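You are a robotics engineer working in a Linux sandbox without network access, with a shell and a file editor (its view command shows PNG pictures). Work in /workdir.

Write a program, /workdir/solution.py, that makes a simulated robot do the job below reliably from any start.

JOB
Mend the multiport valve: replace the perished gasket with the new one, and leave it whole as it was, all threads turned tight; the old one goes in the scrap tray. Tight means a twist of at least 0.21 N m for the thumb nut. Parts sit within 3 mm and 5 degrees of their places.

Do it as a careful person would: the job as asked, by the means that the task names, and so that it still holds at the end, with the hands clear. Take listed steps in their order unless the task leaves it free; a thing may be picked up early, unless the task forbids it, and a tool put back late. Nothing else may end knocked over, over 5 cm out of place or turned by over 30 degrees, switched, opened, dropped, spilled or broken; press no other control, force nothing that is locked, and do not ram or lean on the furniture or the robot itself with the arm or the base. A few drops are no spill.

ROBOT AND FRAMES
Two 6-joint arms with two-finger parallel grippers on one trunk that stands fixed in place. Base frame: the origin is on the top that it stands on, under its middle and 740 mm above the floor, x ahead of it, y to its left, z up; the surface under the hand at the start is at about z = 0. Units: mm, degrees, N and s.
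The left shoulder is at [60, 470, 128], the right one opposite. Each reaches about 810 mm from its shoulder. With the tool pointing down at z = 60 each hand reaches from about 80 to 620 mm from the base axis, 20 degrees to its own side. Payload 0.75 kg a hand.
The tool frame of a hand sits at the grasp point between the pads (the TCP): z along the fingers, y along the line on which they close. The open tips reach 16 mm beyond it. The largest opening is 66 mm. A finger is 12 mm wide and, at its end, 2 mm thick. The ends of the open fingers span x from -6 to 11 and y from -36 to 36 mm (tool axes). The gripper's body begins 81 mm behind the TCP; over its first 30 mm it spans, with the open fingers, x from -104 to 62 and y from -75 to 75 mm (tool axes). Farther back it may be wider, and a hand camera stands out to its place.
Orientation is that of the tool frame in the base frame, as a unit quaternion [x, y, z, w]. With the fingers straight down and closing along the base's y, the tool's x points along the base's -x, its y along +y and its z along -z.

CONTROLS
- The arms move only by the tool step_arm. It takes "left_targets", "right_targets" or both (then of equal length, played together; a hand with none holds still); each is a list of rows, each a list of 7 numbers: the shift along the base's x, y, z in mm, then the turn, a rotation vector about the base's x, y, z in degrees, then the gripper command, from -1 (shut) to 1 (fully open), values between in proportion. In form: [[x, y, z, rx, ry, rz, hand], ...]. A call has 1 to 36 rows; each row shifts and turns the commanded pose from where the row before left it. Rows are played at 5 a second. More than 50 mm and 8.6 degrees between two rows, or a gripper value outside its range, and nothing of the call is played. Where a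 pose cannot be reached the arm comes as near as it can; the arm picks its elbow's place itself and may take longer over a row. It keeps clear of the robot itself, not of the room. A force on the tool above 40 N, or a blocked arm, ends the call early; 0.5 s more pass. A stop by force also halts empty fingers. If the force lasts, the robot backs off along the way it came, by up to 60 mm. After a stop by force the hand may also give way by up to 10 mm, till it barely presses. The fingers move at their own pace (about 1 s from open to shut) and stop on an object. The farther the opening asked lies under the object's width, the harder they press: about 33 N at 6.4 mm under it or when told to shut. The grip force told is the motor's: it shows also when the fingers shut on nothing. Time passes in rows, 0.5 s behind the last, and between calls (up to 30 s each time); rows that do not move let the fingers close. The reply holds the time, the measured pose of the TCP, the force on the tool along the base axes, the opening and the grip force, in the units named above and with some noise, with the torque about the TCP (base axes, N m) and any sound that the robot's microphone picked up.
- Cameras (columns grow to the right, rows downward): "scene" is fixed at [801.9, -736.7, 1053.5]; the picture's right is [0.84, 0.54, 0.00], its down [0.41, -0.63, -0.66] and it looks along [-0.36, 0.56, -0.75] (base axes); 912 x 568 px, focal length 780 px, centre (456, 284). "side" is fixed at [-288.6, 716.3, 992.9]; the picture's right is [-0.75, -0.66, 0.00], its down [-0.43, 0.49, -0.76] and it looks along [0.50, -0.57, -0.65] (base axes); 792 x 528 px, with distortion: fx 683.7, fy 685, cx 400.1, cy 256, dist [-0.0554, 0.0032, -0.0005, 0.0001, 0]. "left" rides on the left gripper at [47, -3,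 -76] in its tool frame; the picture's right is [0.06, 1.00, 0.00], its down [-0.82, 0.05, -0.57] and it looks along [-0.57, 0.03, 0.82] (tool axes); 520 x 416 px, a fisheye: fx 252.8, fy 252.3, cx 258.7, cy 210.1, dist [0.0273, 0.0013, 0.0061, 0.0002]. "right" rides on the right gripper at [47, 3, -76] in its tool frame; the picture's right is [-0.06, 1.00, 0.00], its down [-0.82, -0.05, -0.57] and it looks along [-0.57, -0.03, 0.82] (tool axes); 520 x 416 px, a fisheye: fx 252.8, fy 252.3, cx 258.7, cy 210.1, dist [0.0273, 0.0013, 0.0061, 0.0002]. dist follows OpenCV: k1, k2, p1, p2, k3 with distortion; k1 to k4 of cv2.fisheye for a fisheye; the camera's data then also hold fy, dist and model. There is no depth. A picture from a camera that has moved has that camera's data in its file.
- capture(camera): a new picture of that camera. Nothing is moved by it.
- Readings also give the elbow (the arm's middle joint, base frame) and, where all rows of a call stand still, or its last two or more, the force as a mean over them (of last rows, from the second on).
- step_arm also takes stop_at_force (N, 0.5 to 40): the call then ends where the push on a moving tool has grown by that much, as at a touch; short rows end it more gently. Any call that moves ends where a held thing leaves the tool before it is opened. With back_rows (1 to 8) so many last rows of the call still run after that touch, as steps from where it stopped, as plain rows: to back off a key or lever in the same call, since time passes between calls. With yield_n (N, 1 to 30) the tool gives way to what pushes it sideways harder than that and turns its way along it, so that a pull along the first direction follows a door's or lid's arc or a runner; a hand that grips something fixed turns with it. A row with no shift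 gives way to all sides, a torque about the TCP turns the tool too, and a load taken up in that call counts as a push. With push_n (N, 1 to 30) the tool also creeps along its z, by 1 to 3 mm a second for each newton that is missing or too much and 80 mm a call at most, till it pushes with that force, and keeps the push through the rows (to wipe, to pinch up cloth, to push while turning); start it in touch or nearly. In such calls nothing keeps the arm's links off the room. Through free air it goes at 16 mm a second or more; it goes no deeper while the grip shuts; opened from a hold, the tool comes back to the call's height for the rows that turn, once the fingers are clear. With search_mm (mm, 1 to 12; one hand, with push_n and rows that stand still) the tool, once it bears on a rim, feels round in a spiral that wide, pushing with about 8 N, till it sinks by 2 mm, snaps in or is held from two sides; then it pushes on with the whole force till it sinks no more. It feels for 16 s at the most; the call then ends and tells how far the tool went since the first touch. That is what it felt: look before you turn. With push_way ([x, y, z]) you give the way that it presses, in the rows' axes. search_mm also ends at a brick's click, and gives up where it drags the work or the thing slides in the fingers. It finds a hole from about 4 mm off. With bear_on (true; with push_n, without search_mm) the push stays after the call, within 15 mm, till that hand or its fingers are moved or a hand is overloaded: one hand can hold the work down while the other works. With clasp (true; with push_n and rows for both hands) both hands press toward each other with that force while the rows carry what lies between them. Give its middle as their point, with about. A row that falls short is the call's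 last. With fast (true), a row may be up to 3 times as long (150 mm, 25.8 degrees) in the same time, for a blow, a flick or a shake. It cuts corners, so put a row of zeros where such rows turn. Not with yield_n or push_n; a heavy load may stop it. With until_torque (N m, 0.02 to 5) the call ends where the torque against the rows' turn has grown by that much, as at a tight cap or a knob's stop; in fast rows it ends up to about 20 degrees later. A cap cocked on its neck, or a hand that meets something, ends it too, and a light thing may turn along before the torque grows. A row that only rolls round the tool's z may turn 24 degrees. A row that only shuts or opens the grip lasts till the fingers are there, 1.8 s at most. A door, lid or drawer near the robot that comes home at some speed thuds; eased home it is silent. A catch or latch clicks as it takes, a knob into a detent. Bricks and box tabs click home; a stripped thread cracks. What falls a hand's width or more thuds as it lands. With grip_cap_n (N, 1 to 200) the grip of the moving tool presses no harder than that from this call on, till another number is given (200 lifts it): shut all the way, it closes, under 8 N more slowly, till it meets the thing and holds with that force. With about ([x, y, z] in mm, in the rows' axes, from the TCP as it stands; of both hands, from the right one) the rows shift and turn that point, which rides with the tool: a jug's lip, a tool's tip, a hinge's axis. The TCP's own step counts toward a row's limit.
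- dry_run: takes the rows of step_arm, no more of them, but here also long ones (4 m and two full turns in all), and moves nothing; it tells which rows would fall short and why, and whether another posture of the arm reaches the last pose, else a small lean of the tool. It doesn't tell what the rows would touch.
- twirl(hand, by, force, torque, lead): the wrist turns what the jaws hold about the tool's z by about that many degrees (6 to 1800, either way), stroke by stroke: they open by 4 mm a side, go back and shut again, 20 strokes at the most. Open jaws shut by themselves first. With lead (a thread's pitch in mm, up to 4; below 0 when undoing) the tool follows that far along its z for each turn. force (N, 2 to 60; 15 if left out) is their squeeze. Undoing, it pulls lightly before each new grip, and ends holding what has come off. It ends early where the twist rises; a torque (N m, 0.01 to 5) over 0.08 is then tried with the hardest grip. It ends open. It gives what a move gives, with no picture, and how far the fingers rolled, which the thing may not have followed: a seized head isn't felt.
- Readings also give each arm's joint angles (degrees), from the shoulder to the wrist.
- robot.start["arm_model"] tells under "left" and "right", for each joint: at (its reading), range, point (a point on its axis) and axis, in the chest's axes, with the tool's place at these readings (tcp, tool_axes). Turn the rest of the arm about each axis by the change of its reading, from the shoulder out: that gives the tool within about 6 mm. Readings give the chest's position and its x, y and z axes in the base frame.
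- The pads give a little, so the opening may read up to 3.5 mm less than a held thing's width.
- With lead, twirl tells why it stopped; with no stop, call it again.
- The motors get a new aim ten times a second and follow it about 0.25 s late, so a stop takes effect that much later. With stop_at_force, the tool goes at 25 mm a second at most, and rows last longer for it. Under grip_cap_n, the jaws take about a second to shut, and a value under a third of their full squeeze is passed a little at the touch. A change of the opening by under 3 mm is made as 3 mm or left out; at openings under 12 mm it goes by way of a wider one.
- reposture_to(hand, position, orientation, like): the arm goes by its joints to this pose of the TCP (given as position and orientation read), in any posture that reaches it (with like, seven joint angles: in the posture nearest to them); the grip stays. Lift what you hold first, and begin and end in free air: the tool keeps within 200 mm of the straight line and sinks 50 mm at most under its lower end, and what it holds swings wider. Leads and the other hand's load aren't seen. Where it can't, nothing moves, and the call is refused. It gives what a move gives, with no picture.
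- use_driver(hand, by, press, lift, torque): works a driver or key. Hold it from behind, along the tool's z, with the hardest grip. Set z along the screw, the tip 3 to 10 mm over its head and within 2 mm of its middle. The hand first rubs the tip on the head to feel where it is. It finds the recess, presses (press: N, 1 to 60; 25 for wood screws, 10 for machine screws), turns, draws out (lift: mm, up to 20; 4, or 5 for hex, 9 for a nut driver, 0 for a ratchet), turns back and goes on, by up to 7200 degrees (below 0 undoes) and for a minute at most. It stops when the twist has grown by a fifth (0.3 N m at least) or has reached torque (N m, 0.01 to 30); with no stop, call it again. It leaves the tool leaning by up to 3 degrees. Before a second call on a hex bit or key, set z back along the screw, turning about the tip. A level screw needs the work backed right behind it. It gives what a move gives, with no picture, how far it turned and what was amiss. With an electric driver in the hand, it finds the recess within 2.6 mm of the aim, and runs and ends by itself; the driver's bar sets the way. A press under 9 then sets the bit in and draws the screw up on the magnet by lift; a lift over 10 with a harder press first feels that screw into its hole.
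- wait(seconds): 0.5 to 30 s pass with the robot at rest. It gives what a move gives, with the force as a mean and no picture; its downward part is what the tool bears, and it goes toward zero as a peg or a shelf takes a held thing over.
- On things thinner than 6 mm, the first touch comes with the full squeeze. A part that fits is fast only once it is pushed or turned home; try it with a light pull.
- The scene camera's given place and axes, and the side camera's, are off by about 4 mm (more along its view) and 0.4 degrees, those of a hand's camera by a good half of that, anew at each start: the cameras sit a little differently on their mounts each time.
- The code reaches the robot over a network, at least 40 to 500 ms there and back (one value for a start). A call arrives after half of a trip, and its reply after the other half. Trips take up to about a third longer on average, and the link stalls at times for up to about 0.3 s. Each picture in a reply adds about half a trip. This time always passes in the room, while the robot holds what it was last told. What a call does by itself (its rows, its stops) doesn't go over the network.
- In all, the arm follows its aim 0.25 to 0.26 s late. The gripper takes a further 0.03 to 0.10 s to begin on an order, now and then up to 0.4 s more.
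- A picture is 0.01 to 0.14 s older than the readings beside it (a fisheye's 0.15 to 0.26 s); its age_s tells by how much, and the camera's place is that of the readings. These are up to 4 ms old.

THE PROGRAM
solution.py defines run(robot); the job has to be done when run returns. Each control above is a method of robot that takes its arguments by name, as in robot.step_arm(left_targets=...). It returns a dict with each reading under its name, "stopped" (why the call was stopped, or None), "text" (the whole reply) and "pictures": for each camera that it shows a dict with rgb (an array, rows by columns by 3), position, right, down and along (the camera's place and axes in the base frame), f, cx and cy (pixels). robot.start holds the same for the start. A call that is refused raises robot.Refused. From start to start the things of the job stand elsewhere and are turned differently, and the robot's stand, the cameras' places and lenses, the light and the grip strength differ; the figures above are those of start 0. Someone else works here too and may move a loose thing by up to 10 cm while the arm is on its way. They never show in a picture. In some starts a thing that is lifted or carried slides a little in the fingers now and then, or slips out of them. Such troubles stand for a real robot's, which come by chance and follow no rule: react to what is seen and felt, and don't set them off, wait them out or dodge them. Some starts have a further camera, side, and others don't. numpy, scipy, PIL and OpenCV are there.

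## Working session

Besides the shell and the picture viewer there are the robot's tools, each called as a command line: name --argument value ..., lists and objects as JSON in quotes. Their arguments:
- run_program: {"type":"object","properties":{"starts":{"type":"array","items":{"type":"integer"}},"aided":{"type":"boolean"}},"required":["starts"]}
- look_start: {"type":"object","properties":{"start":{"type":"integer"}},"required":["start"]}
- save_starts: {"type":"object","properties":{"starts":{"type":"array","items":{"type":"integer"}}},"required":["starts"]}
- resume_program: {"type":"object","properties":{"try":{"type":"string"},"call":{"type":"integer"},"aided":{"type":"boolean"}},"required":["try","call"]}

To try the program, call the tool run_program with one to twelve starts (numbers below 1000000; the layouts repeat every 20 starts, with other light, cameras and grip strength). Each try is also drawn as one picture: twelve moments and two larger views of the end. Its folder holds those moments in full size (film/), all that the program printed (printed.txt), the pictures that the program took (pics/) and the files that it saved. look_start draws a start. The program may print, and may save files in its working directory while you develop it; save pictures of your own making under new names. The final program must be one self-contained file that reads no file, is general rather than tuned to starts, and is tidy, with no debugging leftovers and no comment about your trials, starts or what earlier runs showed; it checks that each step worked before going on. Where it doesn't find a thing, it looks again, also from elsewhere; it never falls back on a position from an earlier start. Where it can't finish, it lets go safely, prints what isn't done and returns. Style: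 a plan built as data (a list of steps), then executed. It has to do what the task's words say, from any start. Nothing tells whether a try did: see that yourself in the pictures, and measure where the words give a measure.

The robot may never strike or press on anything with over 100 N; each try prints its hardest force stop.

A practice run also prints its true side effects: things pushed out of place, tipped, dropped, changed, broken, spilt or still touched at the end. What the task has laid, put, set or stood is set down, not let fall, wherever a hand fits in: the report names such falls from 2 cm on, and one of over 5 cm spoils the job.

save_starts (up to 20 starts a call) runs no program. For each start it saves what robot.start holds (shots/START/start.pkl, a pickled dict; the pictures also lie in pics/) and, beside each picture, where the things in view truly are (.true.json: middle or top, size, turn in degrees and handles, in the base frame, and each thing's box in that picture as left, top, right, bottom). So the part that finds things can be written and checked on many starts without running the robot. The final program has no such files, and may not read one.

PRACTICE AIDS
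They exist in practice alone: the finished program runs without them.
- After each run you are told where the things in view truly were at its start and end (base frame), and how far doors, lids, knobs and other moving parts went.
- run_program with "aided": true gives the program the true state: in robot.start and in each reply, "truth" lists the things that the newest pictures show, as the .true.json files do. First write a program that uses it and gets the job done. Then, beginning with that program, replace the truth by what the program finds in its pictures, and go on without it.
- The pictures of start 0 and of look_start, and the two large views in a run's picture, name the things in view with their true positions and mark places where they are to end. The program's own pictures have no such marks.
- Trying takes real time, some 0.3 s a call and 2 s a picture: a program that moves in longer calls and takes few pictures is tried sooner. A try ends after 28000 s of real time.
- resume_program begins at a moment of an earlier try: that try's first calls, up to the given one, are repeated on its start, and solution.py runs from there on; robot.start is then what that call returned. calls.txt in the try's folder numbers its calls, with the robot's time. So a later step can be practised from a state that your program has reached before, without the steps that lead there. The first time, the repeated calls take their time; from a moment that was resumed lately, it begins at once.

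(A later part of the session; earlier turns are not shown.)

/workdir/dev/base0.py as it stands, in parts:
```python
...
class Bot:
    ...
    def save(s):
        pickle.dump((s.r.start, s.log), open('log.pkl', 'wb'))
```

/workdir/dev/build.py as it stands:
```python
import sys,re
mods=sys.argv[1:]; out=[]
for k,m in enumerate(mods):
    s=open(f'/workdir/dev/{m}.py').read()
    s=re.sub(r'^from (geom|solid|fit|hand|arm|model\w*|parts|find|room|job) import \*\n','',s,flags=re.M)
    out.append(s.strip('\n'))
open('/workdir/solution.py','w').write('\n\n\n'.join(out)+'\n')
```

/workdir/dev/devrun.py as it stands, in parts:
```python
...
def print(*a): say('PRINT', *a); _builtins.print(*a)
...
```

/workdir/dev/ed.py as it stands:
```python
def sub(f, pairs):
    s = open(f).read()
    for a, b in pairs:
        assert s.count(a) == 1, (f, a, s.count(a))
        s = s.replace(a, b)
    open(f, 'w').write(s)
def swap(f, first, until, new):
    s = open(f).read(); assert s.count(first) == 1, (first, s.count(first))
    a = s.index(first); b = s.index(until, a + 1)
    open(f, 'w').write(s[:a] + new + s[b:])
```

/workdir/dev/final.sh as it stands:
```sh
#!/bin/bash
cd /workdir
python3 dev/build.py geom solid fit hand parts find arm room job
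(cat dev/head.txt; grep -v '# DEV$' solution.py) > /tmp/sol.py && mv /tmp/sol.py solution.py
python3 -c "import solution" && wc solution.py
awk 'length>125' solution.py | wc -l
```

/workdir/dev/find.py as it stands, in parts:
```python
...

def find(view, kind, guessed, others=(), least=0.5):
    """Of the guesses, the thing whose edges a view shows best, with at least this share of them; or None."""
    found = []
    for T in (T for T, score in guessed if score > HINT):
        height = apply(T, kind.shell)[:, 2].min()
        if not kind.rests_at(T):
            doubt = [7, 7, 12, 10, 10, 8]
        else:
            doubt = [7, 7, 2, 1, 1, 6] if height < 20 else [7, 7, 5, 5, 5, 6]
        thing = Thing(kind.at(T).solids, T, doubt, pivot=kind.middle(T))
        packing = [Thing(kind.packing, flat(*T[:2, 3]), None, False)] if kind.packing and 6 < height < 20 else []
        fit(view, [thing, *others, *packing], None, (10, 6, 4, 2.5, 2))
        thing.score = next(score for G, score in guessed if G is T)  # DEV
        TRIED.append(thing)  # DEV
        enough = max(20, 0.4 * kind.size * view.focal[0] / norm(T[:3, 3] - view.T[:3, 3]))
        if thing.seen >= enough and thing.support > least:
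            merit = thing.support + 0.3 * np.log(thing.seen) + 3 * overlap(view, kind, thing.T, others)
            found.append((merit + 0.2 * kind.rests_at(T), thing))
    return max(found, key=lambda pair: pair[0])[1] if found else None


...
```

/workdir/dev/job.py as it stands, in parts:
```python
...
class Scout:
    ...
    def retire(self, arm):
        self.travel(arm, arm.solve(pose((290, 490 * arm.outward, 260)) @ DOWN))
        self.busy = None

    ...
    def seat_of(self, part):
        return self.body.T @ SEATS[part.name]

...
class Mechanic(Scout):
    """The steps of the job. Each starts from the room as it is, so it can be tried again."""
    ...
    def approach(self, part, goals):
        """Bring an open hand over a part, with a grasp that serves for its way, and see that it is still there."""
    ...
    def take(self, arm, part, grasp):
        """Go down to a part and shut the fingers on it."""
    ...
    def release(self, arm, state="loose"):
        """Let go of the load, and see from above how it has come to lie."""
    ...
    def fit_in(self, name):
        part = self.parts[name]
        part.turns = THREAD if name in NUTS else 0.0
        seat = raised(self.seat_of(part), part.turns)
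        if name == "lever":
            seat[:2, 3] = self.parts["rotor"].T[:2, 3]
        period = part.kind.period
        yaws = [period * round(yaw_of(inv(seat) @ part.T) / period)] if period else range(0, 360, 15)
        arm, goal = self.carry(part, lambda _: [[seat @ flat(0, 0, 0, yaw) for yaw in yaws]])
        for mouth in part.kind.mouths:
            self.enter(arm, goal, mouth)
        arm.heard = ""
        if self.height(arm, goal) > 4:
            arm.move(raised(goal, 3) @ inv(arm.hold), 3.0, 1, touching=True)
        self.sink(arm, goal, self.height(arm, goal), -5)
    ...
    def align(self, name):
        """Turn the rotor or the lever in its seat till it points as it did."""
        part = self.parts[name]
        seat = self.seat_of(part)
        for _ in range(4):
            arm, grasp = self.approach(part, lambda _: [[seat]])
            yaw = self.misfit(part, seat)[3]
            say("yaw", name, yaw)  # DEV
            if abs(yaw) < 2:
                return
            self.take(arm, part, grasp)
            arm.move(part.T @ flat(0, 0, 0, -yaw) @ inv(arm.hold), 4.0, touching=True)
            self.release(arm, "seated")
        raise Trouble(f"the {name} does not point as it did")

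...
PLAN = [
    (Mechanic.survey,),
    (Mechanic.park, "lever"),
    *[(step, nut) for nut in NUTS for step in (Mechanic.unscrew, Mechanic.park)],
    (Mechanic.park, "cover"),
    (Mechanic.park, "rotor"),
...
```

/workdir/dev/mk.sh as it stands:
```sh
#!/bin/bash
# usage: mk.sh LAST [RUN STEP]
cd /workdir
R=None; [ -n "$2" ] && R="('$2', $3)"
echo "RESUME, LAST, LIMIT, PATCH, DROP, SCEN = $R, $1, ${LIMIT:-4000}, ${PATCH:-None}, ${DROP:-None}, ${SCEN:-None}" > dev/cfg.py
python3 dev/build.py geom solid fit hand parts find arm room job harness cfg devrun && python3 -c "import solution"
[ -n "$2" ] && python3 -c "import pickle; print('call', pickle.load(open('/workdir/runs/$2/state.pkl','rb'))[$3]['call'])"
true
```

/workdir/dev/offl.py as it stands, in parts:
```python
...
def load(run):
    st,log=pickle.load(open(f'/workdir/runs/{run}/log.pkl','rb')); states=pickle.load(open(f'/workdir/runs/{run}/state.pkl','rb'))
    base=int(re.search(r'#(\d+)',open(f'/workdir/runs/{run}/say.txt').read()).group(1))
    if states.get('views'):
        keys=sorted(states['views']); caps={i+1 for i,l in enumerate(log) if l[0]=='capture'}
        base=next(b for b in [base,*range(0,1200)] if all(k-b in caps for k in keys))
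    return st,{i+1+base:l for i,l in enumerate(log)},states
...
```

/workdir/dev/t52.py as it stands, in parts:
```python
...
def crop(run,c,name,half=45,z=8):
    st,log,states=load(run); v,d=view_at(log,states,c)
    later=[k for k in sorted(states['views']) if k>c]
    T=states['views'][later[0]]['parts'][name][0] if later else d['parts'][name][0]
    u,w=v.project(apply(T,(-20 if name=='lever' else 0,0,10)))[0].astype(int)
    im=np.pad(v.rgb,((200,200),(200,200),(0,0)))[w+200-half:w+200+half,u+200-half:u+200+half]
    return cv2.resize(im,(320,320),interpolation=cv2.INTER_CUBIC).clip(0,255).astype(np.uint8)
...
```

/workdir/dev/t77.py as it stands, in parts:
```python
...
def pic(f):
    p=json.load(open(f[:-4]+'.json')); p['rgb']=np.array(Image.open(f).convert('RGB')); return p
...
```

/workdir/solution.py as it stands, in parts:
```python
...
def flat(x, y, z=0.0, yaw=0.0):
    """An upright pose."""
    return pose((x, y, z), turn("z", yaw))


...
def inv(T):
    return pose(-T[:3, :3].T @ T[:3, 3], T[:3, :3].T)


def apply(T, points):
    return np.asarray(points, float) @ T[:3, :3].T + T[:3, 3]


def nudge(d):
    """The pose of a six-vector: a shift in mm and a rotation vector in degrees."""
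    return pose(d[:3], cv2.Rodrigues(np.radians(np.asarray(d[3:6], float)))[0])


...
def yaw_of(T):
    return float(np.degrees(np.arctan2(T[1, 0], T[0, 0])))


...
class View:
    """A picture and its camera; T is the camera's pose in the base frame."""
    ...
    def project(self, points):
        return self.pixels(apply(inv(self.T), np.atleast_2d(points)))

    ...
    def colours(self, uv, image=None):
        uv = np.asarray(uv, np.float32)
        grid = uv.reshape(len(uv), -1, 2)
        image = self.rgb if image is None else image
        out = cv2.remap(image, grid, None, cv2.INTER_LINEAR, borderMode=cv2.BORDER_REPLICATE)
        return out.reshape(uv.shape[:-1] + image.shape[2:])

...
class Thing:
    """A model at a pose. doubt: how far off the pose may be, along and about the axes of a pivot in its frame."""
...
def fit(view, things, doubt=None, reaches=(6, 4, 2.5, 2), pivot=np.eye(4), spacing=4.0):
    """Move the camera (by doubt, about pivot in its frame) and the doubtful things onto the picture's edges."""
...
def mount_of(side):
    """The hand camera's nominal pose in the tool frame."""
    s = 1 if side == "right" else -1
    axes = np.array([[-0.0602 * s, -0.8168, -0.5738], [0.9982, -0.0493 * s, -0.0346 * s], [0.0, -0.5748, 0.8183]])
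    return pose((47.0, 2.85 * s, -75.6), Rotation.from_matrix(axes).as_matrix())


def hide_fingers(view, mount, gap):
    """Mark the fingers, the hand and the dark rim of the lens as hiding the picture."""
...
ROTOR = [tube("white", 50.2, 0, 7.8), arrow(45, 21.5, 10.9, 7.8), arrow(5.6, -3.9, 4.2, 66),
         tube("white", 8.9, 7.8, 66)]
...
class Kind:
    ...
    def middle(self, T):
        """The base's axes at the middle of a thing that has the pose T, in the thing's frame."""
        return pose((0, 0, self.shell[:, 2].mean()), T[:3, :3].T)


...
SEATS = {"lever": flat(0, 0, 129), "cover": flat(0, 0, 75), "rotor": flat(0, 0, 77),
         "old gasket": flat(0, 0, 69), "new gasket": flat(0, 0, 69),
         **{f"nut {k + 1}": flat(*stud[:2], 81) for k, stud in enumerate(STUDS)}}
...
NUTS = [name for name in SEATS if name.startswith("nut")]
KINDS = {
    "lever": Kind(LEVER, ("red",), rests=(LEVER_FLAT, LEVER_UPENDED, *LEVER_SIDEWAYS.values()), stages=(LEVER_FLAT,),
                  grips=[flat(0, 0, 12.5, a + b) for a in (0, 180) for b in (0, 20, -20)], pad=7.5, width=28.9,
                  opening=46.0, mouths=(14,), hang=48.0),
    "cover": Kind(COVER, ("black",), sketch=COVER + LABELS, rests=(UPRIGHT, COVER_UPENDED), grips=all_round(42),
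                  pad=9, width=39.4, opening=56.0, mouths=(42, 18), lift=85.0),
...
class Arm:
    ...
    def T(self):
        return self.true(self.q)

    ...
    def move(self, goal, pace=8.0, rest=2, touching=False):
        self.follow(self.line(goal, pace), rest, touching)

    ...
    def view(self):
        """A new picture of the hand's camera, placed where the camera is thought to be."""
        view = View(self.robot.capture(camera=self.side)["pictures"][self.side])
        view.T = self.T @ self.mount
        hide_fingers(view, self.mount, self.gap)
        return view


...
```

```bash
cd /workdir/dev; cat > t81.py <<'EOF'
from offl import *
for run in sys.argv[1:]:
    st,log,states=load(run); last=None; print(run,{k:states[k]['call'] for k in states if isinstance(k,int) and k>=20})
    for c,(n,k,r) in log.items():
        if c>=states[20]['call'] and r.get('truth'):
            s=[(t['name'][:14],round(t['yaw'],1),t['centre'][2]) for t in r['truth'] if t['name'] in('valve rotor','selector lever')]
            if s!=last: print(' ',c,s)
            last=s
EOF
python3 t81.py 047_start132 048_start151 037_start51 037_start42 2>&1 | cut -c1-120; grep -h '^yaw' ../runs/037_start{42,51}/say.txt
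```

```text
047_start132 {20: 613, 21: 615, 22: 646, 23: 661, 24: 662}
  613 [('valve rotor', -89.0, 110.0), ('selector lever', -44.0, 9.0)]
  620 [('valve rotor', -89.0, 110.0), ('selector lever', -43.0, 9.0)]
  621 [('valve rotor', -89.0, 110.0), ('selector lever', -43.0, 15.0)]
  622 [('valve rotor', -89.0, 110.0), ('selector lever', -43.0, 48.0)]
  623 [('valve rotor', -89.0, 110.0), ('selector lever', -43.0, 97.0)]
  625 [('valve rotor', -89.0, 110.0), ('selector lever', -90.0, 228.0)]
  627 [('valve rotor', -89.0, 110.0), ('selector lever', -90.0, 154.0)]
  630 [('valve rotor', -89.0, 110.0), ('selector lever', -90.0, 156.0)]
  631 [('valve rotor', -89.0, 110.0), ('selector lever', -90.0, 155.0)]
  632 [('valve rotor', -89.0, 110.0), ('selector lever', -89.0, 152.0)]
  633 [('valve rotor', -89.0, 110.0), ('selector lever', -89.0, 151.0)]
  634 [('valve rotor', -89.0, 110.0), ('selector lever', -89.0, 150.0)]
  635 [('valve rotor', -89.0, 110.0), ('selector lever', -90.0, 145.0)]
  636 [('valve rotor', -89.0, 110.0), ('selector lever', -90.0, 141.0)]
  637 [('valve rotor', -89.0, 110.0), ('selector lever', -90.0, 139.0)]
  640 [('valve rotor', -89.0, 110.0), ('selector lever', -90.0, 138.0)]
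  641 [('valve rotor', -89.0, 112.0), ('selector lever', -90.0, 140.0)]
  644 [('valve rotor', -86.0, 110.0), ('selector lever', -87.0, 139.0)]
  655 [('valve rotor', -89.0, 110.0), ('selector lever', -90.0, 140.0)]
  656 [('valve rotor', -89.0, 111.0), ('selector lever', -90.0, 140.0)]
  657 [('valve rotor', -90.0, 110.0), ('selector lever', -90.0, 139.0)]
048_start151 {20: 595, 21: 597, 22: 628, 23: 643, 24: 644}
  595 [('valve rotor', -89.0, 110.0), ('selector lever', -43.0, 9.0)]
  603 [('valve rotor', -89.0, 110.0), ('selector lever', -42.0, 9.0)]
  604 [('valve rotor', -89.0, 110.0), ('selector lever', -43.0, 17.0)]
  605 [('valve rotor', -89.0, 110.0), ('selector lever', -43.0, 52.0)]
  606 [('valve rotor', -89.0, 110.0), ('selector lever', -43.0, 101.0)]
  608 [('valve rotor', -89.0, 110.0), ('selector lever', -89.0, 228.0)]
  610 [('valve rotor', -89.0, 110.0), ('selector lever', -90.0, 157.0)]
  612 [('valve rotor', -89.0, 110.0), ('selector lever', -90.0, 153.0)]
  613 [('valve rotor', -89.0, 110.0), ('selector lever', -90.0, 155.0)]
  614 [('valve rotor', -89.0, 110.0), ('selector lever', -90.0, 154.0)]
  615 [('valve rotor', -89.0, 110.0), ('selector lever', -90.0, 152.0)]
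  616 [('valve rotor', -89.0, 110.0), ('selector lever', -90.0, 149.0)]
  617 [('valve rotor', -89.0, 110.0), ('selector lever', -90.0, 147.0)]
  618 [('valve rotor', -89.0, 110.0), ('selector lever', -90.0, 142.0)]
  619 [('valve rotor', -89.0, 110.0), ('selector lever', -90.0, 141.0)]
  620 [('valve rotor', -89.0, 110.0), ('selector lever', -90.0, 140.0)]
  622 [('valve rotor', -89.0, 110.0), ('selector lever', -90.0, 139.0)]
  623 [('valve rotor', -89.0, 111.0), ('selector lever', -90.0, 140.0)]
  625 [('valve rotor', -89.0, 112.0), ('selector lever', -90.0, 141.0)]
  626 [('valve rotor', -87.0, 110.0), ('selector lever', -88.0, 139.0)]
  636 [('valve rotor', -87.0, 110.0), ('selector lever', -87.0, 139.0)]
  637 [('valve rotor', -89.0, 110.0), ('selector lever', -90.0, 139.0)]
037_start51 {20: 608, 21: 610, 22: 643, 23: 655, 24: 656}
  608 [('valve rotor', -90.0, 110.0), ('selector lever', -43.0, 9.0)]
  617 [('valve rotor', -90.0, 110.0), ('selector lever', -43.0, 18.0)]
  618 [('valve rotor', -90.0, 110.0), ('selector lever', -43.0, 53.0)]
  619 [('valve rotor', -90.0, 110.0), ('selector lever', -42.0, 102.0)]
  621 [('valve rotor', -90.0, 110.0), ('selector lever', -89.0, 227.0)]
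  623 [('valve rotor', -90.0, 110.0), ('selector lever', -89.0, 157.0)]
  626 [('valve rotor', -90.0, 110.0), ('selector lever', -89.0, 156.0)]
  627 [('valve rotor', -90.0, 110.0), ('selector lever', -89.0, 155.0)]
  628 [('valve rotor', -90.0, 110.0), ('selector lever', -89.0, 158.0)]
  629 [('valve rotor', -90.0, 110.0), ('selector lever', -88.0, 155.0)]
  630 [('valve rotor', -90.0, 110.0), ('selector lever', -88.0, 152.0)]
  631 [('valve rotor', -90.0, 110.0), ('selector lever', -89.0, 149.0)]
  632 [('valve rotor', -90.0, 110.0), ('selector lever', -89.0, 148.0)]
  633 [('valve rotor', -90.0, 110.0), ('selector lever', -88.0, 145.0)]
  634 [('valve rotor', -90.0, 110.0), ('selector lever', -88.0, 144.0)]
  635 [('valve rotor', -90.0, 110.0), ('selector lever', -88.0, 143.0)]
  636 [('valve rotor', -90.0, 110.0), ('selector lever', -88.0, 142.0)]
  637 [('valve rotor', -90.0, 110.0), ('selector lever', -88.0, 140.0)]
  638 [('valve rotor', -90.0, 111.0), ('selector lever', -88.0, 141.0)]
  640 [('valve rotor', -89.0, 111.0), ('selector lever', -88.0, 141.0)]
  641 [('valve rotor', -89.0, 110.0), ('selector lever', -88.0, 139.0)]
  648 [('valve rotor', -89.0, 110.0), ('selector lever', -88.0, 140.0)]
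  649 [('valve rotor', -91.0, 110.0), ('selector lever', -90.0, 139.0)]
  650 [('valve rotor', -91.0, 111.0), ('selector lever', -89.0, 140.0)]
  651 [('valve rotor', -90.0, 110.0), ('selector lever', -89.0, 139.0)]
037_start42 {20: 667, 21: 681, 22: 712, 23: 714, 24: 715}
  667 [('valve rotor', -93.0, 110.0), ('selector lever', 1.0, 9.0)]
  675 [('valve rotor', -91.0, 110.0), ('selector lever', 1.0, 9.0)]
  688 [('valve rotor', -91.0, 110.0), ('selector lever', 2.0, 18.0)]
  689 [('valve rotor', -91.0, 110.0), ('selector lever', 1.0, 51.0)]
  690 [('valve rotor', -91.0, 110.0), ('selector lever', 2.0, 101.0)]
  692 [('valve rotor', -91.0, 110.0), ('selector lever', -89.0, 225.0)]
  694 [('valve rotor', -91.0, 110.0), ('selector lever', -89.0, 156.0)]
  696 [('valve rotor', -91.0, 110.0), ('selector lever', -89.0, 154.0)]
  697 [('valve rotor', -91.0, 110.0), ('selector lever', -89.0, 153.0)]
  698 [('valve rotor', -91.0, 110.0), ('selector lever', -90.0, 152.0)]
  699 [('valve rotor', -91.0, 110.0), ('selector lever', -89.0, 147.0)]
  700 [('valve rotor', -91.0, 110.0), ('selector lever', -89.0, 141.0)]
  702 [('valve rotor', -91.0, 110.0), ('selector lever', -89.0, 140.0)]
  706 [('valve rotor', -91.0, 110.0), ('selector lever', -89.0, 139.0)]
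yaw rotor -2.01
yaw rotor -0.00
yaw lever 1.06
yaw rotor -0.07
yaw lever 2.38
yaw lever 1.57
```

```bash
cd /workdir/dev; cat > e90.py <<'EOF'
from ed import sub
sub('find.py',[('''def find(view, kind, guessed''','''def turn_by_arrow(view, T):
    """How much farther than at the pose T the rotor is turned, going by the three corners of the arrow on its stem."""
    x, y = np.mgrid[-7.5:7.6:0.2, -7.5:7.6:0.2]
    top = np.stack([x, y, np.full_like(x, 66.6)], -1)[np.hypot(x, y) < 7.5]
    red = view.colours(view.project(apply(T, top))) @ [1, -1, 0]
    plain, full = np.percentile(red, [35, 92])
    if full < plain + 20:
        return 0.0
    weight, places = np.clip(2 * (red - plain) / (full - plain) - 0.5, 0, 1), top @ [-1, -1j, 0]
    return np.angle(weight @ (places - np.average(places, weights=weight)) ** 3, deg=True) / 3


def find(view, kind, guessed''')])
sub('job.py',[('''            arm, grasp = self.approach(part, lambda _: [[seat]])
''','''            arm, grasp = self.approach(part, lambda _: [[seat]])
            if name == "rotor":
                part.T = part.T @ flat(0, 0, 0, turn_by_arrow(self.view, part.T))
'''),('''            seat[:2, 3] = self.parts["rotor"].T[:2, 3]
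''','''            stem = self.parts["rotor"].T
            seat = flat(*stem[:2, 3], seat[2, 3], yaw_of(stem))
''')])
EOF
python3 e90.py; cat > t82.py <<'EOF'
from t80 import *
from find import turn_by_arrow
np.set_printoptions(precision=2)
E=np.array([[turn_by_arrow(v,T@flat(dx,-dx,0,a))+a-y for a,dx in ((0,0),(10,0),(-25,1),(50,0))] for run,y,v,T in D]); print(E.mean(0),E.std(0),abs(E).max(0))
EOF
OMP_NUM_THREADS=1 python3 t82.py; cd ..; dev/mk.sh 99 052_start110 20
cat >> solution.py <<'EOF'

_align = Mechanic.align
def align(self, name):
    if name == 'rotor' and not getattr(self, 'spoilt', 0):
        self.spoilt = 1; part = self.parts[name]; seat = self.seat_of(part)
        arm, grasp = self.approach(part, lambda _: [[seat]]); self.take(arm, part, grasp)
        arm.move(part.T @ flat(0, 0, 0, 11) @ inv(arm.hold), 4.0, touching=True); self.release(arm, 'seated'); part.T = seat
        self.retire(arm)
    return _align(self, name)
PLAN[20] = (align, 'rotor')
EOF
```

```text
[-0.02 -0.02 -0.02 -0.02] [0.29 0.29 0.3  0.29] [0.63 0.63 0.65 0.63]
call 667
```

resume_program --try "052_start110" --call 667 --aided true

```text
start 110: the program ran to its end; ended at 1920 s after 76 calls; force stops 0; side effects: none; picture: runs/057_start110/film.png
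truly, at the start (base frame, mm): new gasket middle [248.0, 274.0, 16.0], turned -75.0 degrees; valve cover middle [308.0, 0.0, 100.0], turned -90.0 degrees; thumb nut middle [374.0, 0.0, 104.0], turned -90.0 degrees; thumb nut middle [255.0, 76.0, 104.0], turned -90.0 degrees; thumb nut middle [254.0, -76.0, 104.0], turned -90.0 degrees; selector lever middle [264.0, 0.0, 139.0], turned -90.0 degrees; valve scrap top [287.0, -323.0, 4.0], turned -84.0 degrees; packing card middle [248.0, 274.0, 6.0], turned -85.0 degrees; scrap tray middle [287.0, -323.0, 16.0], turned -84.0 degrees; leaflet middle [596.0, -3.0, 133.0], turned -94.0 degrees
truly, at the end (base frame, mm): new gasket middle [290.0, -1.0, 73.0], turned -90.0 degrees; valve cover middle [309.0, -1.0, 100.0], turned -90.0 degrees; thumb nut middle [374.0, 0.0, 104.0], turned -120.0 degrees; thumb nut middle [255.0, 76.0, 104.0], turned -127.0 degrees; thumb nut middle [254.0, -76.0, 104.0], turned -164.0 degrees; selector lever middle [265.0, -1.0, 139.0], turned -90.0 degrees; perished gasket middle [286.0, -325.0, 8.0], turned -90.0 degrees; valve scrap top [288.0, -322.0, 4.0], turned -84.0 degrees; scrap tray middle [288.0, -322.0, 16.0], turned -84.0 degrees; packing card middle [250.0, 275.0, 6.0], turned -85.0 degrees
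reached the end #743 t=1920 real 68
```

```bash
cd /workdir; grep "^yaw\|rotor moved\|misfit\|====" runs/057_start110/say.txt | cut -c1-150; cd dev; python3 t81.py 057_start110 | tail -8 | cut -c1-120; cd ..; dev/final.sh; diff runs/056_start188/solution.py solution.py
```

```text
==== step 20 align ('rotor',) #667 t=1789 real 0 cpu 1
       rotor moved [-0.2 -0.6 -0.2 -0.   0.1  0. ] at [285.7  -2.4  76.8] y-0 t0.1 true [290, 0, 110] y0 t0 err [-4.3 -2.4 -0.2]
       rotor moved [-0.2 -0.   0.  -0.1  0.   0. ] at [285.7  -1.9  77.2] y10 t0.3 true [290, 0, 110] y11 t0 err [-4.2 -2.   0.2]
       rotor moved [-0.2 -0.2 -0.1  0.   0.1  0.1] at [285.7  -2.   76.9] y-0 t0.1 true [290, 0, 110] y11 t0 err [-4.3 -2.  -0.1]
yaw rotor 11.18
       rotor moved [-0.2  0.   0.1 -0.  -0.   0.1] at [286.   -1.7  77. ] y1 t0.1 true [291, 0, 110] y2 t0 err [-5.  -1.7  0. ]
       rotor moved [-0.1 -0.1 -0.  -0.   0.1  0. ] at [285.8  -1.8  77. ] y1 t0.1 true [291, 0, 110] y2 t0 err [-5.1 -1.8 -0. ]
yaw rotor 2.15
       rotor moved [-0.   0.1  0.2 -0.  -0.   0.1] at [285.8  -1.9  77.2] y0 t0.3 true [291, 0, 110] y0 t0 err [-5.1 -2.   0.2]
       rotor moved [-0.2 -0.1  0.1 -0.1 -0.   0. ] at [285.6  -2.   77.3] y0 t0.2 true [291, 0, 110] y0 t0 err [-5.3 -2.   0.3]
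yaw rotor 0.34
==== step 21 fit_in ('lever',) #702 t=1848 real 30 cpu 10
held misfit lever 0.02 0.59 1.91 -0.44
misfit lever 0.39 0.50 1.77 -0.39 True
==== step 22 align ('lever',) #740 t=1912 real 65 cpu 13
yaw lever -0.08
==== step 23 clear_hands () #742 t=1915 real 67 cpu 15
  722 [('selector lever', -90.0, 151.0)]
  723 [('selector lever', -90.0, 154.0)]
  725 [('selector lever', -90.0, 149.0)]
  727 [('selector lever', -90.0, 143.0)]
  729 [('selector lever', -90.0, 141.0)]
  731 [('selector lever', -90.0, 140.0)]
  733 [('selector lever', -90.0, 142.0)]
  734 [('selector lever', -90.0, 139.0)]
  2053  13348 102707 solution.py
0
814a815,826
> def turn_by_arrow(view, T):
>     """How much farther than at the pose T the rotor is turned, going by the three corners of the arrow on its stem."""
>     x, y = np.mgrid[-7.5:7.6:0.2, -7.5:7.6:0.2]
>     top = np.stack([x, y, np.full_like(x, 66.6)], -1)[np.hypot(x, y) < 7.5]
>     red = view.colours(view.project(apply(T, top))) @ [1, -1, 0]
>     plain, full = np.percentile(red, [35, 92])
>     if full < plain + 20:
>         return 0.0
>     weight, places = np.clip(2 * (red - plain) / (full - plain) - 0.5, 0, 1), top @ [-1, -1j, 0]
>     return np.angle(weight @ (places - np.average(places, weights=weight)) ** 3, deg=True) / 3
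> 
> 
1897c1909,1910
<             seat[:2, 3] = self.parts["rotor"].T[:2, 3]
---
>             stem = self.parts["rotor"].T
>             seat = flat(*stem[:2, 3], seat[2, 3], yaw_of(stem))
1958a1972,1973
>             if name == "rotor":
>                 part.T = part.T @ flat(0, 0, 0, turn_by_arrow(self.view, part.T))
```

```bash
cd /workdir/dev; for f in geom parts find arm room job; do cp $f.py ${f}_v10.py; done; cp ../solution.py solution_v10.py
```

```text
(no output)
```

run_program --starts '[200,201,202,203,204,205,206,207,208,209,210,211]'

```text
start 200: the program ran to its end; ended at 1839 s after 712 calls; force stops 1, the hardest at 43 N; side effects: none; picture: runs/058_start200/film.png
truly, at the start (base frame, mm): new gasket middle [360.0, 193.0, 16.0], turned -106.0 degrees; valve cover middle [308.0, 0.0, 100.0], turned -90.0 degrees; thumb nut middle [374.0, 0.0, 104.0], turned -90.0 degrees; thumb nut middle [255.0, 76.0, 104.0], turned -90.0 degrees; thumb nut middle [254.0, -76.0, 104.0], turned -90.0 degrees; selector lever middle [264.0, 0.0, 139.0], turned -90.0 degrees; valve scrap top [392.0, -216.0, 4.0], turned -117.0 degrees; packing card middle [360.0, 193.0, 6.0], turned -116.0 degrees; scrap tray middle [392.0, -216.0, 16.0], turned -117.0 degrees; leaflet middle [622.0, 90.0, 133.0], turned -93.0 degrees
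truly, at the end (base frame, mm): new gasket middle [289.0, 0.0, 73.0], turned -91.0 degrees; valve cover middle [309.0, 0.0, 100.0], turned -90.0 degrees; thumb nut middle [374.0, 0.0, 104.0], turned 64.0 degrees; thumb nut middle [255.0, 76.0, 104.0], turned 161.0 degrees; thumb nut middle [254.0, -76.0, 104.0], turned -135.0 degrees; selector lever middle [265.0, -1.0, 139.0], turned -90.0 degrees; perished gasket middle [391.0, -218.0, 8.0], turned -90.0 degrees; valve scrap top [392.0, -216.0, 4.0], turned -117.0 degrees; scrap tray middle [392.0, -216.0, 16.0], turned -117.0 degrees; packing card middle [360.0, 193.0, 6.0], turned -116.0 degrees
fit_in cover: stopped in row 4 (left hand): the force on the tool passed its limit at 43 N (the readings are from after the stop); the commanded pose is now the measured one
fit_in cover: the cover has not gone down into its place
The valve is whole again, with the new gasket in it; the old one is in the tray.

start 201: the program ran to its end; ended at 1969 s after 769 calls; force stops 0; side effects: none; picture: runs/058_start201/film.png
truly, at the start (base frame, mm): new gasket middle [211.0, 283.0, 16.0], turned -119.0 degrees; valve cover middle [158.0, 50.0, 100.0], turned -90.0 degrees; thumb nut middle [224.0, 50.0, 104.0], turned -90.0 degrees; thumb nut middle [105.0, 126.0, 104.0], turned -90.0 degrees; thumb nut middle [105.0, -26.0, 104.0], turned -90.0 degrees; selector lever middle [114.0, 50.0, 139.0], turned -90.0 degrees; valve scrap top [129.0, -236.0, 4.0], turned -128.0 degrees; packing card middle [211.0, 283.0, 6.0], turned -129.0 degrees; leaflet middle [465.0, 65.0, 133.0], turned -96.0 degrees; scrap tray middle [129.0, -236.0, 16.0], turned -128.0 degrees
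truly, at the end (base frame, mm): new gasket middle [140.0, 50.0, 73.0], turned -90.0 degrees; valve cover middle [158.0, 50.0, 100.0], turned -90.0 degrees; thumb nut middle [224.0, 50.0, 104.0], turned 22.0 degrees; thumb nut middle [104.0, 126.0, 104.0], turned 125.0 degrees; thumb nut middle [104.0, -26.0, 104.0], turned -109.0 degrees; selector lever middle [115.0, 50.0, 139.0], turned -89.0 degrees; perished gasket middle [130.0, -237.0, 8.0], turned -15.0 degrees; valve scrap top [129.0, -236.0, 4.0], turned -128.0 degrees; packing card middle [211.0, 283.0, 6.0], turned -129.0 degrees; scrap tray middle [129.0, -236.0, 16.0], turned -128.0 degrees
fit_in cover: stopped in row 4 (left hand): the held thing left the tool; the commanded pose is now the measured one
fit_in cover: stopped in row 5 (left hand): the held thing left the tool; the commanded pose is now the measured one
The valve is whole again, with the new gasket in it; the old one is in the tray.

start 202: the program ran to its end; ended at 1924 s after 700 calls; force stops 0; side effects: none; picture: runs/058_start202/film.png
truly, at the start (base frame, mm): new gasket middle [142.0, 255.0, 16.0], turned -100.0 degrees; valve cover middle [158.0, 0.0, 100.0], turned -90.0 degrees; thumb nut middle [224.0, 0.0, 104.0], turned -90.0 degrees; thumb nut middle [105.0, 76.0, 104.0], turned -90.0 degrees; thumb nut middle [104.0, -76.0, 104.0], turned -90.0 degrees; selector lever middle [114.0, 0.0, 139.0], turned -90.0 degrees; valve scrap top [131.0, -189.0, 4.0], turned -88.0 degrees; leaflet middle [496.0, -25.0, 133.0], turned -87.0 degrees; scrap tray middle [131.0, -189.0, 16.0], turned -88.0 degrees; packing card middle [142.0, 255.0, 6.0], turned -110.0 degrees
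truly, at the end (base frame, mm): new gasket middle [141.0, 0.0, 73.0], turned -90.0 degrees; valve cover middle [158.0, -1.0, 100.0], turned -90.0 degrees; thumb nut middle [224.0, 0.0, 104.0], turned -128.0 degrees; thumb nut middle [105.0, 76.0, 104.0], turned -160.0 degrees; thumb nut middle [104.0, -76.0, 104.0], turned -101.0 degrees; selector lever middle [115.0, -1.0, 139.0], turned -89.0 degrees; perished gasket middle [131.0, -189.0, 8.0], turned -15.0 degrees; valve scrap top [131.0, -190.0, 4.0], turned -88.0 degrees; packing card middle [141.0, 253.0, 6.0], turned -111.0 degrees; scrap tray middle [131.0, -190.0, 16.0], turned -88.0 degrees
The valve is whole again, with the new gasket in it; the old one is in the tray.

start 203: the program ran to its end; ended at 1626 s after 643 calls; force stops 0; side effects: none; picture: runs/058_start203/film.png
truly, at the start (base frame, mm): new gasket middle [348.0, 163.0, 16.0], turned -47.0 degrees; valve cover middle [258.0, 0.0, 100.0], turned -90.0 degrees; thumb nut middle [324.0, 0.0, 104.0], turned -90.0 degrees; thumb nut middle [205.0, 76.0, 104.0], turned -90.0 degrees; thumb nut middle [205.0, -76.0, 104.0], turned -90.0 degrees; selector lever middle [214.0, 0.0, 139.0], turned -90.0 degrees; valve scrap top [236.0, -319.0, 4.0], turned -56.0 degrees; packing card middle [348.0, 163.0, 6.0], turned -57.0 degrees; scrap tray middle [236.0, -319.0, 16.0], turned -56.0 degrees; leaflet middle [596.0, -19.0, 133.0], turned -83.0 degrees
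truly, at the end (base frame, mm): new gasket middle [240.0, 0.0, 73.0], turned -18.0 degrees; valve rotor middle [240.0, 0.0, 110.0], turned -90.0 degrees; valve cover middle [257.0, -1.0, 100.0], turned -90.0 degrees; thumb nut middle [324.0, 0.0, 104.0], turned -136.0 degrees; thumb nut middle [205.0, 76.0, 104.0], turned -144.0 degrees; thumb nut middle [205.0, -76.0, 104.0], turned 152.0 degrees; selector lever middle [214.0, 0.0, 139.0], turned -90.0 degrees; perished gasket middle [234.0, -319.0, 8.0], turned -90.0 degrees; valve scrap top [236.0, -318.0, 4.0], turned -56.0 degrees; scrap tray middle [236.0, -318.0, 16.0], turned -56.0 degrees; packing card middle [348.0, 163.0, 6.0], turned -57.0 degrees
The valve is whole again, with the new gasket in it; the old one is in the tray.

start 204: the program ran to its end; ended at 1659 s after 613 calls; force stops 0; side effects: none; picture: runs/058_start204/film.png
truly, at the start (base frame, mm): new gasket middle [188.0, 271.0, 16.0], turned -81.0 degrees; valve cover middle [208.0, 0.0, 100.0], turned -90.0 degrees; thumb nut middle [274.0, 0.0, 104.0], turned -90.0 degrees; thumb nut middle [155.0, 76.0, 104.0], turned -90.0 degrees; thumb nut middle [155.0, -76.0, 104.0], turned -90.0 degrees; selector lever middle [164.0, 0.0, 139.0], turned -90.0 degrees; valve scrap top [169.0, -233.0, 4.0], turned -129.0 degrees; leaflet middle [516.0, 87.0, 133.0], turned -108.0 degrees; scrap tray middle [169.0, -233.0, 16.0], turned -129.0 degrees; packing card middle [188.0, 271.0, 6.0], turned -91.0 degrees
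truly, at the end (base frame, mm): new gasket middle [190.0, 1.0, 73.0], turned -90.0 degrees; valve rotor middle [190.0, 0.0, 110.0], turned -90.0 degrees; valve cover middle [208.0, 0.0, 100.0], turned -90.0 degrees; thumb nut middle [274.0, 0.0, 104.0], turned -147.0 degrees; thumb nut middle [154.0, 76.0, 104.0], turned 173.0 degrees; thumb nut middle [154.0, -76.0, 104.0], turned -117.0 degrees; selector lever middle [164.0, 0.0, 139.0], turned -90.0 degrees; perished gasket middle [170.0, -233.0, 8.0], turned -104.0 degrees; valve scrap top [170.0, -232.0, 4.0], turned -129.0 degrees; packing card middle [189.0, 272.0, 6.0], turned -91.0 degrees; scrap tray middle [170.0, -232.0, 16.0], turned -129.0 degrees
The valve is whole again, with the new gasket in it; the old one is in the tray.

start 205: the program ran to its end; ended at 1953 s after 696 calls; force stops 0; side effects: none; picture: runs/058_start205/film.png
truly, at the start (base frame, mm): new gasket middle [173.0, 269.0, 16.0], turned -66.0 degrees; valve cover middle [158.0, 50.0, 100.0], turned -90.0 degrees; thumb nut middle [224.0, 50.0, 104.0], turned -90.0 degrees; thumb nut middle [105.0, 126.0, 104.0], turned -90.0 degrees; thumb nut middle [105.0, -26.0, 104.0], turned -90.0 degrees; selector lever middle [114.0, 50.0, 139.0], turned -90.0 degrees; valve scrap top [176.0, -177.0, 4.0], turned -101.0 degrees; packing card middle [173.0, 269.0, 6.0], turned -76.0 degrees; leaflet middle [466.0, 21.0, 133.0], turned -88.0 degrees; scrap tray middle [176.0, -177.0, 16.0], turned -101.0 degrees
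truly, at the end (base frame, mm): new gasket middle [140.0, 51.0, 73.0], turned -90.0 degrees; valve cover middle [158.0, 50.0, 100.0], turned -90.0 degrees; thumb nut middle [224.0, 50.0, 104.0], turned -127.0 degrees; thumb nut middle [104.0, 126.0, 104.0], turned 179.0 degrees; thumb nut middle [104.0, -26.0, 104.0], turned -100.0 degrees; selector lever middle [115.0, 51.0, 139.0], turned -90.0 degrees; perished gasket middle [175.0, -178.0, 8.0], turned -30.0 degrees; valve scrap top [176.0, -177.0, 4.0], turned -101.0 degrees; packing card middle [173.0, 269.0, 6.0], turned -76.0 degrees; scrap tray middle [176.0, -177.0, 16.0], turned -101.0 degrees
The valve is whole again, with the new gasket in it; the old one is in the tray.

start 206: the program ran to its end; ended at 1608 s after 637 calls; force stops 0; side effects: none; picture: runs/058_start206/film.png
truly, at the start (base frame, mm): new gasket middle [330.0, 341.0, 16.0], turned -100.0 degrees; valve cover middle [258.0, 50.0, 100.0], turned -90.0 degrees; thumb nut middle [324.0, 50.0, 104.0], turned -90.0 degrees; thumb nut middle [205.0, 126.0, 104.0], turned -90.0 degrees; thumb nut middle [204.0, -26.0, 104.0], turned -90.0 degrees; selector lever middle [215.0, 50.0, 139.0], turned -90.0 degrees; valve scrap top [200.0, -208.0, 4.0], turned -123.0 degrees; packing card middle [330.0, 341.0, 6.0], turned -110.0 degrees; scrap tray middle [200.0, -208.0, 16.0], turned -123.0 degrees; leaflet middle [572.0, -4.0, 133.0], turned -91.0 degrees
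truly, at the end (base frame, mm): new gasket middle [240.0, 50.0, 73.0], turned -90.0 degrees; valve cover middle [258.0, 49.0, 100.0], turned -90.0 degrees; thumb nut middle [324.0, 50.0, 104.0], turned -151.0 degrees; thumb nut middle [205.0, 126.0, 104.0], turned -150.0 degrees; thumb nut middle [204.0, -26.0, 104.0], turned -143.0 degrees; selector lever middle [214.0, 50.0, 139.0], turned -90.0 degrees; perished gasket middle [200.0, -208.0, 8.0], turned -60.0 degrees; valve scrap top [201.0, -207.0, 4.0], turned -123.0 degrees; packing card middle [330.0, 341.0, 6.0], turned -110.0 degrees; scrap tray middle [201.0, -207.0, 16.0], turned -123.0 degrees
The valve is whole again, with the new gasket in it; the old one is in the tray.

start 207: the program ran to its end; ended at 1871 s after 633 calls; force stops 0; side effects: none; picture: runs/058_start207/film.png
truly, at the start (base frame, mm): new gasket middle [352.0, 239.0, 16.0], turned -64.0 degrees; valve cover middle [308.0, 0.0, 100.0], turned -90.0 degrees; thumb nut middle [374.0, 0.0, 104.0], turned -90.0 degrees; thumb nut middle [255.0, 76.0, 104.0], turned -90.0 degrees; thumb nut middle [255.0, -76.0, 104.0], turned -90.0 degrees; selector lever middle [264.0, 0.0, 139.0], turned -90.0 degrees; valve scrap top [303.0, -261.0, 4.0], turned -80.0 degrees; packing card middle [352.0, 239.0, 6.0], turned -74.0 degrees; scrap tray middle [303.0, -261.0, 16.0], turned -80.0 degrees; leaflet middle [603.0, 103.0, 133.0], turned -83.0 degrees
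truly, at the end (base frame, mm): new gasket middle [291.0, 0.0, 73.0], turned -90.0 degrees; valve rotor middle [290.0, 1.0, 110.0], turned -90.0 degrees; valve cover middle [308.0, 1.0, 100.0], turned -90.0 degrees; thumb nut middle [374.0, 0.0, 104.0], turned -109.0 degrees; thumb nut middle [255.0, 76.0, 104.0], turned -128.0 degrees; thumb nut middle [255.0, -76.0, 104.0], turned -134.0 degrees; selector lever middle [265.0, 0.0, 139.0], turned -89.0 degrees; perished gasket middle [303.0, -262.0, 8.0], turned -90.0 degrees; valve scrap top [304.0, -261.0, 4.0], turned -80.0 degrees; scrap tray middle [304.0, -261.0, 16.0], turned -80.0 degrees; packing card middle [352.0, 239.0, 6.0], turned -74.0 degrees
The valve is whole again, with the new gasket in it; the old one is in the tray.

start 208: the program ran to its end; ended at 1966 s after 693 calls; force stops 0; side effects: none; picture: runs/058_start208/film.png
truly, at the start (base frame, mm): new gasket middle [182.0, 247.0, 16.0], turned -64.0 degrees; valve cover middle [158.0, 50.0, 100.0], turned -90.0 degrees; thumb nut middle [224.0, 50.0, 104.0], turned -90.0 degrees; thumb nut middle [105.0, 126.0, 104.0], turned -90.0 degrees; thumb nut middle [105.0, -26.0, 104.0], turned -90.0 degrees; selector lever middle [114.0, 50.0, 139.0], turned -90.0 degrees; valve scrap top [209.0, -268.0, 4.0], turned -115.0 degrees; leaflet middle [444.0, 165.0, 133.0], turned -93.0 degrees; packing card middle [182.0, 247.0, 6.0], turned -74.0 degrees; scrap tray middle [209.0, -268.0, 16.0], turned -115.0 degrees
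truly, at the end (base frame, mm): new gasket middle [139.0, 49.0, 73.0], turned -90.0 degrees; valve cover middle [158.0, 51.0, 100.0], turned -90.0 degrees; thumb nut middle [224.0, 50.0, 104.0], turned -140.0 degrees; thumb nut middle [104.0, 126.0, 104.0], turned -131.0 degrees; thumb nut middle [104.0, -26.0, 104.0], turned -14.0 degrees; selector lever middle [114.0, 51.0, 139.0], turned -92.0 degrees; perished gasket middle [210.0, -267.0, 8.0], turned -45.0 degrees; valve scrap top [210.0, -266.0, 4.0], turned -115.0 degrees; scrap tray middle [210.0, -266.0, 16.0], turned -115.0 degrees; packing card middle [182.0, 246.0, 6.0], turned -74.0 degrees; leaflet middle [444.0, 165.0, 133.0], turned -93.0 degrees
The valve is whole again, with the new gasket in it; the old one is in the tray.

start 209: the program ran to its end; ended at 1999 s after 709 calls; force stops 0; side effects: none; picture: runs/058_start209/film.png
truly, at the start (base frame, mm): new gasket middle [209.0, 221.0, 16.0], turned -93.0 degrees; valve cover middle [158.0, 50.0, 100.0], turned -90.0 degrees; thumb nut middle [224.0, 50.0, 104.0], turned -90.0 degrees; thumb nut middle [105.0, 126.0, 104.0], turned -90.0 degrees; thumb nut middle [105.0, -26.0, 104.0], turned -90.0 degrees; selector lever middle [114.0, 50.0, 139.0], turned -90.0 degrees; valve scrap top [167.0, -203.0, 4.0], turned -62.0 degrees; packing card middle [209.0, 221.0, 6.0], turned -103.0 degrees; leaflet middle [474.0, 114.0, 133.0], turned -75.0 degrees; scrap tray middle [167.0, -203.0, 16.0], turned -62.0 degrees
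truly, at the end (base frame, mm): new gasket middle [140.0, 50.0, 73.0], turned -90.0 degrees; valve cover middle [158.0, 49.0, 100.0], turned -90.0 degrees; thumb nut middle [224.0, 50.0, 104.0], turned 173.0 degrees; thumb nut middle [104.0, 126.0, 104.0], turned 148.0 degrees; thumb nut middle [104.0, -26.0, 104.0], turned -156.0 degrees; selector lever middle [115.0, 50.0, 139.0], turned -90.0 degrees; perished gasket middle [168.0, -201.0, 8.0], turned -30.0 degrees; valve scrap top [168.0, -201.0, 4.0], turned -62.0 degrees; packing card middle [209.0, 221.0, 6.0], turned -103.0 degrees; scrap tray middle [168.0, -201.0, 16.0], turned -62.0 degrees
fit_in cover: the fingers missed the cover
The valve is whole again, with the new gasket in it; the old one is in the tray.

start 210: the program ran to its end; ended at 1850 s after 638 calls; force stops 0; side effects: none; picture: runs/058_start210/film.png
truly, at the start (base frame, mm): new gasket middle [248.0, 274.0, 16.0], turned -75.0 degrees; valve cover middle [308.0, 0.0, 100.0], turned -90.0 degrees; thumb nut middle [374.0, 0.0, 104.0], turned -90.0 degrees; thumb nut middle [255.0, 76.0, 104.0], turned -90.0 degrees; thumb nut middle [254.0, -76.0, 104.0], turned -90.0 degrees; selector lever middle [264.0, 0.0, 139.0], turned -90.0 degrees; valve scrap top [287.0, -323.0, 4.0], turned -84.0 degrees; scrap tray middle [287.0, -323.0, 16.0], turned -84.0 degrees; packing card middle [248.0, 274.0, 6.0], turned -85.0 degrees; leaflet middle [596.0, -3.0, 133.0], turned -94.0 degrees
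truly, at the end (base frame, mm): new gasket middle [290.0, 0.0, 73.0], turned -90.0 degrees; valve rotor middle [290.0, -1.0, 110.0], turned -89.0 degrees; valve cover middle [308.0, -1.0, 100.0], turned -90.0 degrees; thumb nut middle [374.0, 0.0, 104.0], turned -129.0 degrees; thumb nut middle [255.0, 76.0, 104.0], turned -143.0 degrees; thumb nut middle [254.0, -76.0, 104.0], turned -130.0 degrees; selector lever middle [264.0, -1.0, 139.0], turned -89.0 degrees; perished gasket middle [285.0, -325.0, 8.0], turned -91.0 degrees; valve scrap top [287.0, -323.0, 4.0], turned -84.0 degrees; scrap tray middle [287.0, -323.0, 16.0], turned -84.0 degrees; packing card middle [248.0, 275.0, 6.0], turned -85.0 degrees
The valve is whole again, with the new gasket in it; the old one is in the tray.

start 211: the program ran to its end; ended at 1655 s after 631 calls; force stops 0; side effects: none; picture: runs/058_start211/film.png
truly, at the start (base frame, mm): new gasket middle [277.0, 148.0, 16.0], turned -50.0 degrees; valve cover middle [308.0, -50.0, 100.0], turned -90.0 degrees; thumb nut middle [374.0, -50.0, 104.0], turned -90.0 degrees; thumb nut middle [255.0, 26.0, 104.0], turned -90.0 degrees; thumb nut middle [254.0, -126.0, 104.0], turned -90.0 degrees; selector lever middle [264.0, -50.0, 139.0], turned -90.0 degrees; valve scrap top [407.0, -218.0, 4.0], turned -58.0 degrees; packing card middle [277.0, 148.0, 6.0], turned -60.0 degrees; scrap tray middle [407.0, -218.0, 16.0], turned -58.0 degrees; leaflet middle [642.0, 0.0, 133.0], turned -93.0 degrees
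truly, at the end (base frame, mm): new gasket middle [289.0, -49.0, 73.0], turned -18.0 degrees; valve rotor middle [290.0, -51.0, 110.0], turned -89.0 degrees; valve cover middle [308.0, -51.0, 100.0], turned -90.0 degrees; thumb nut middle [374.0, -50.0, 104.0], turned -131.0 degrees; thumb nut middle [255.0, 26.0, 104.0], turned -145.0 degrees; thumb nut middle [254.0, -126.0, 104.0], turned -122.0 degrees; selector lever middle [264.0, -51.0, 139.0], turned -89.0 degrees; perished gasket middle [406.0, -219.0, 8.0], turned -90.0 degrees; valve scrap top [408.0, -217.0, 4.0], turned -58.0 degrees; scrap tray middle [408.0, -217.0, 16.0], turned -58.0 degrees; packing card middle [276.0, 148.0, 6.0], turned -60.0 degrees
The valve is whole again, with the new gasket in it; the old one is in the tray.
```

```bash
cd /workdir; cmp solution.py dev/solution_v10.py && cmp solution.py runs/058_start200/solution.py && echo same; cd dev; cat > t83.py <<'EOF'
from t77 import *
from find import turn_by_arrow
def stem(f,V,gap=36):
    side='right' if 'right' in f else 'left'; best=None; rng=np.random.default_rng(0); p=pic(f)
    for k in range(10):
        v=View(p); mount=mount_of(side); hide_fingers(v,mount,gap)
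        v.T=v.T@inv(mount)@nudge(rng.normal(0,1,6)*[5,5,4,2.5,2.5,2.5]*(k>0))@mount
        th=[Thing(KINDS['body'].solids,V)]+[Thing(KINDS[n].solids,V@SEATS[n],(.8,.8,.4,.3,.3,1.5)) for n in ('cover',*NUTS)]
        r=Thing(ROTOR,V@SEATS['rotor'],(.8,.8,.4,.3,.3,1.5),pivot=KINDS['rotor'].middle(np.eye(4)))
        fit(v,th+[r],[12,12,8,4,4,4],(24,16,12,8,5,3,2),inv(mount)); s=sum(t.seen for t in th+[r])
        if best is None or s>best[0]: best=(s,v,th,r)
    s,v,th,r=best
    return s,th[0].seen,round(th[0].support,2),r.seen,round(r.support,2),round(yaw_of(r.T)+turn_by_arrow(v,r.T),1)
V={200:(290,0),201:(140,50),202:(140,0),203:(240,0),204:(190,0),205:(140,50),206:(240,50),207:(290,0),208:(140,50),209:(140,50),210:(290,0),211:(290,-50)}
if __name__=='__main__':
    rows=[]
    for s in V:
        fs=sorted(glob.glob(f'/workdir/runs/058_start{s}/pics/*.png'),key=lambda f:int(f.split('/')[-1].split('_')[0]))[-11:]
        print(s,[f.split('/')[-1][:-4] for f in fs])
        rows.append(np.hstack([np.array(Image.open(f).convert('RGB').crop((130,40,390,250)).resize((124,100))) for f in fs]))
    Image.fromarray(np.vstack(rows)).save('/tmp/last.png')
EOF
OMP_NUM_THREADS=1 python3 t83.py
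```

```text
same
200 ['723_right', '726_left', '728_left', '736_left', '738_left', '740_left', '755_left', '760_left', '762_left', '771_left', '773_left']
201 ['734_right', '736_right', '793_right', '796_left', '798_left', '809_left', '811_left', '813_left', '828_left', '832_left', '834_left']
202 ['666_right', '669_right', '723_right', '726_left', '728_left', '739_left', '741_left', '743_left', '757_left', '761_left', '763_left']
203 ['624_right', '626_right', '663_right', '665_right', '667_right', '675_right', '677_right', '679_right', '696_right', '700_right', '702_right']
204 ['593_right', '595_right', '634_right', '637_left', '640_right', '647_right', '649_right', '651_right', '666_right', '670_right', '672_right']
205 ['655_right', '657_right', '720_right', '723_left', '725_left', '733_left', '735_left', '737_left', '753_left', '757_left', '759_left']
206 ['609_left', '611_left', '656_left', '658_left', '660_left', '670_left', '672_left', '674_left', '689_left', '693_left', '695_left']
207 ['615_right', '617_right', '652_right', '654_right', '656_right', '666_right', '668_right', '670_right', '686_right', '690_right', '692_right']
208 ['657_right', '659_right', '714_right', '717_left', '719_left', '730_left', '732_left', '735_left', '750_left', '754_left', '756_left']
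209 ['670_right', '672_right', '734_right', '737_left', '739_left', '747_left', '749_left', '751_left', '766_left', '770_left', '772_left']
210 ['616_right', '618_right', '658_right', '660_right', '662_right', '673_right', '675_right', '677_right', '693_right', '697_right', '699_right']
211 ['613_right', '615_right', '651_right', '654_right', '656_right', '663_right', '665_right', '667_right', '684_right', '688_right', '690_right']
```

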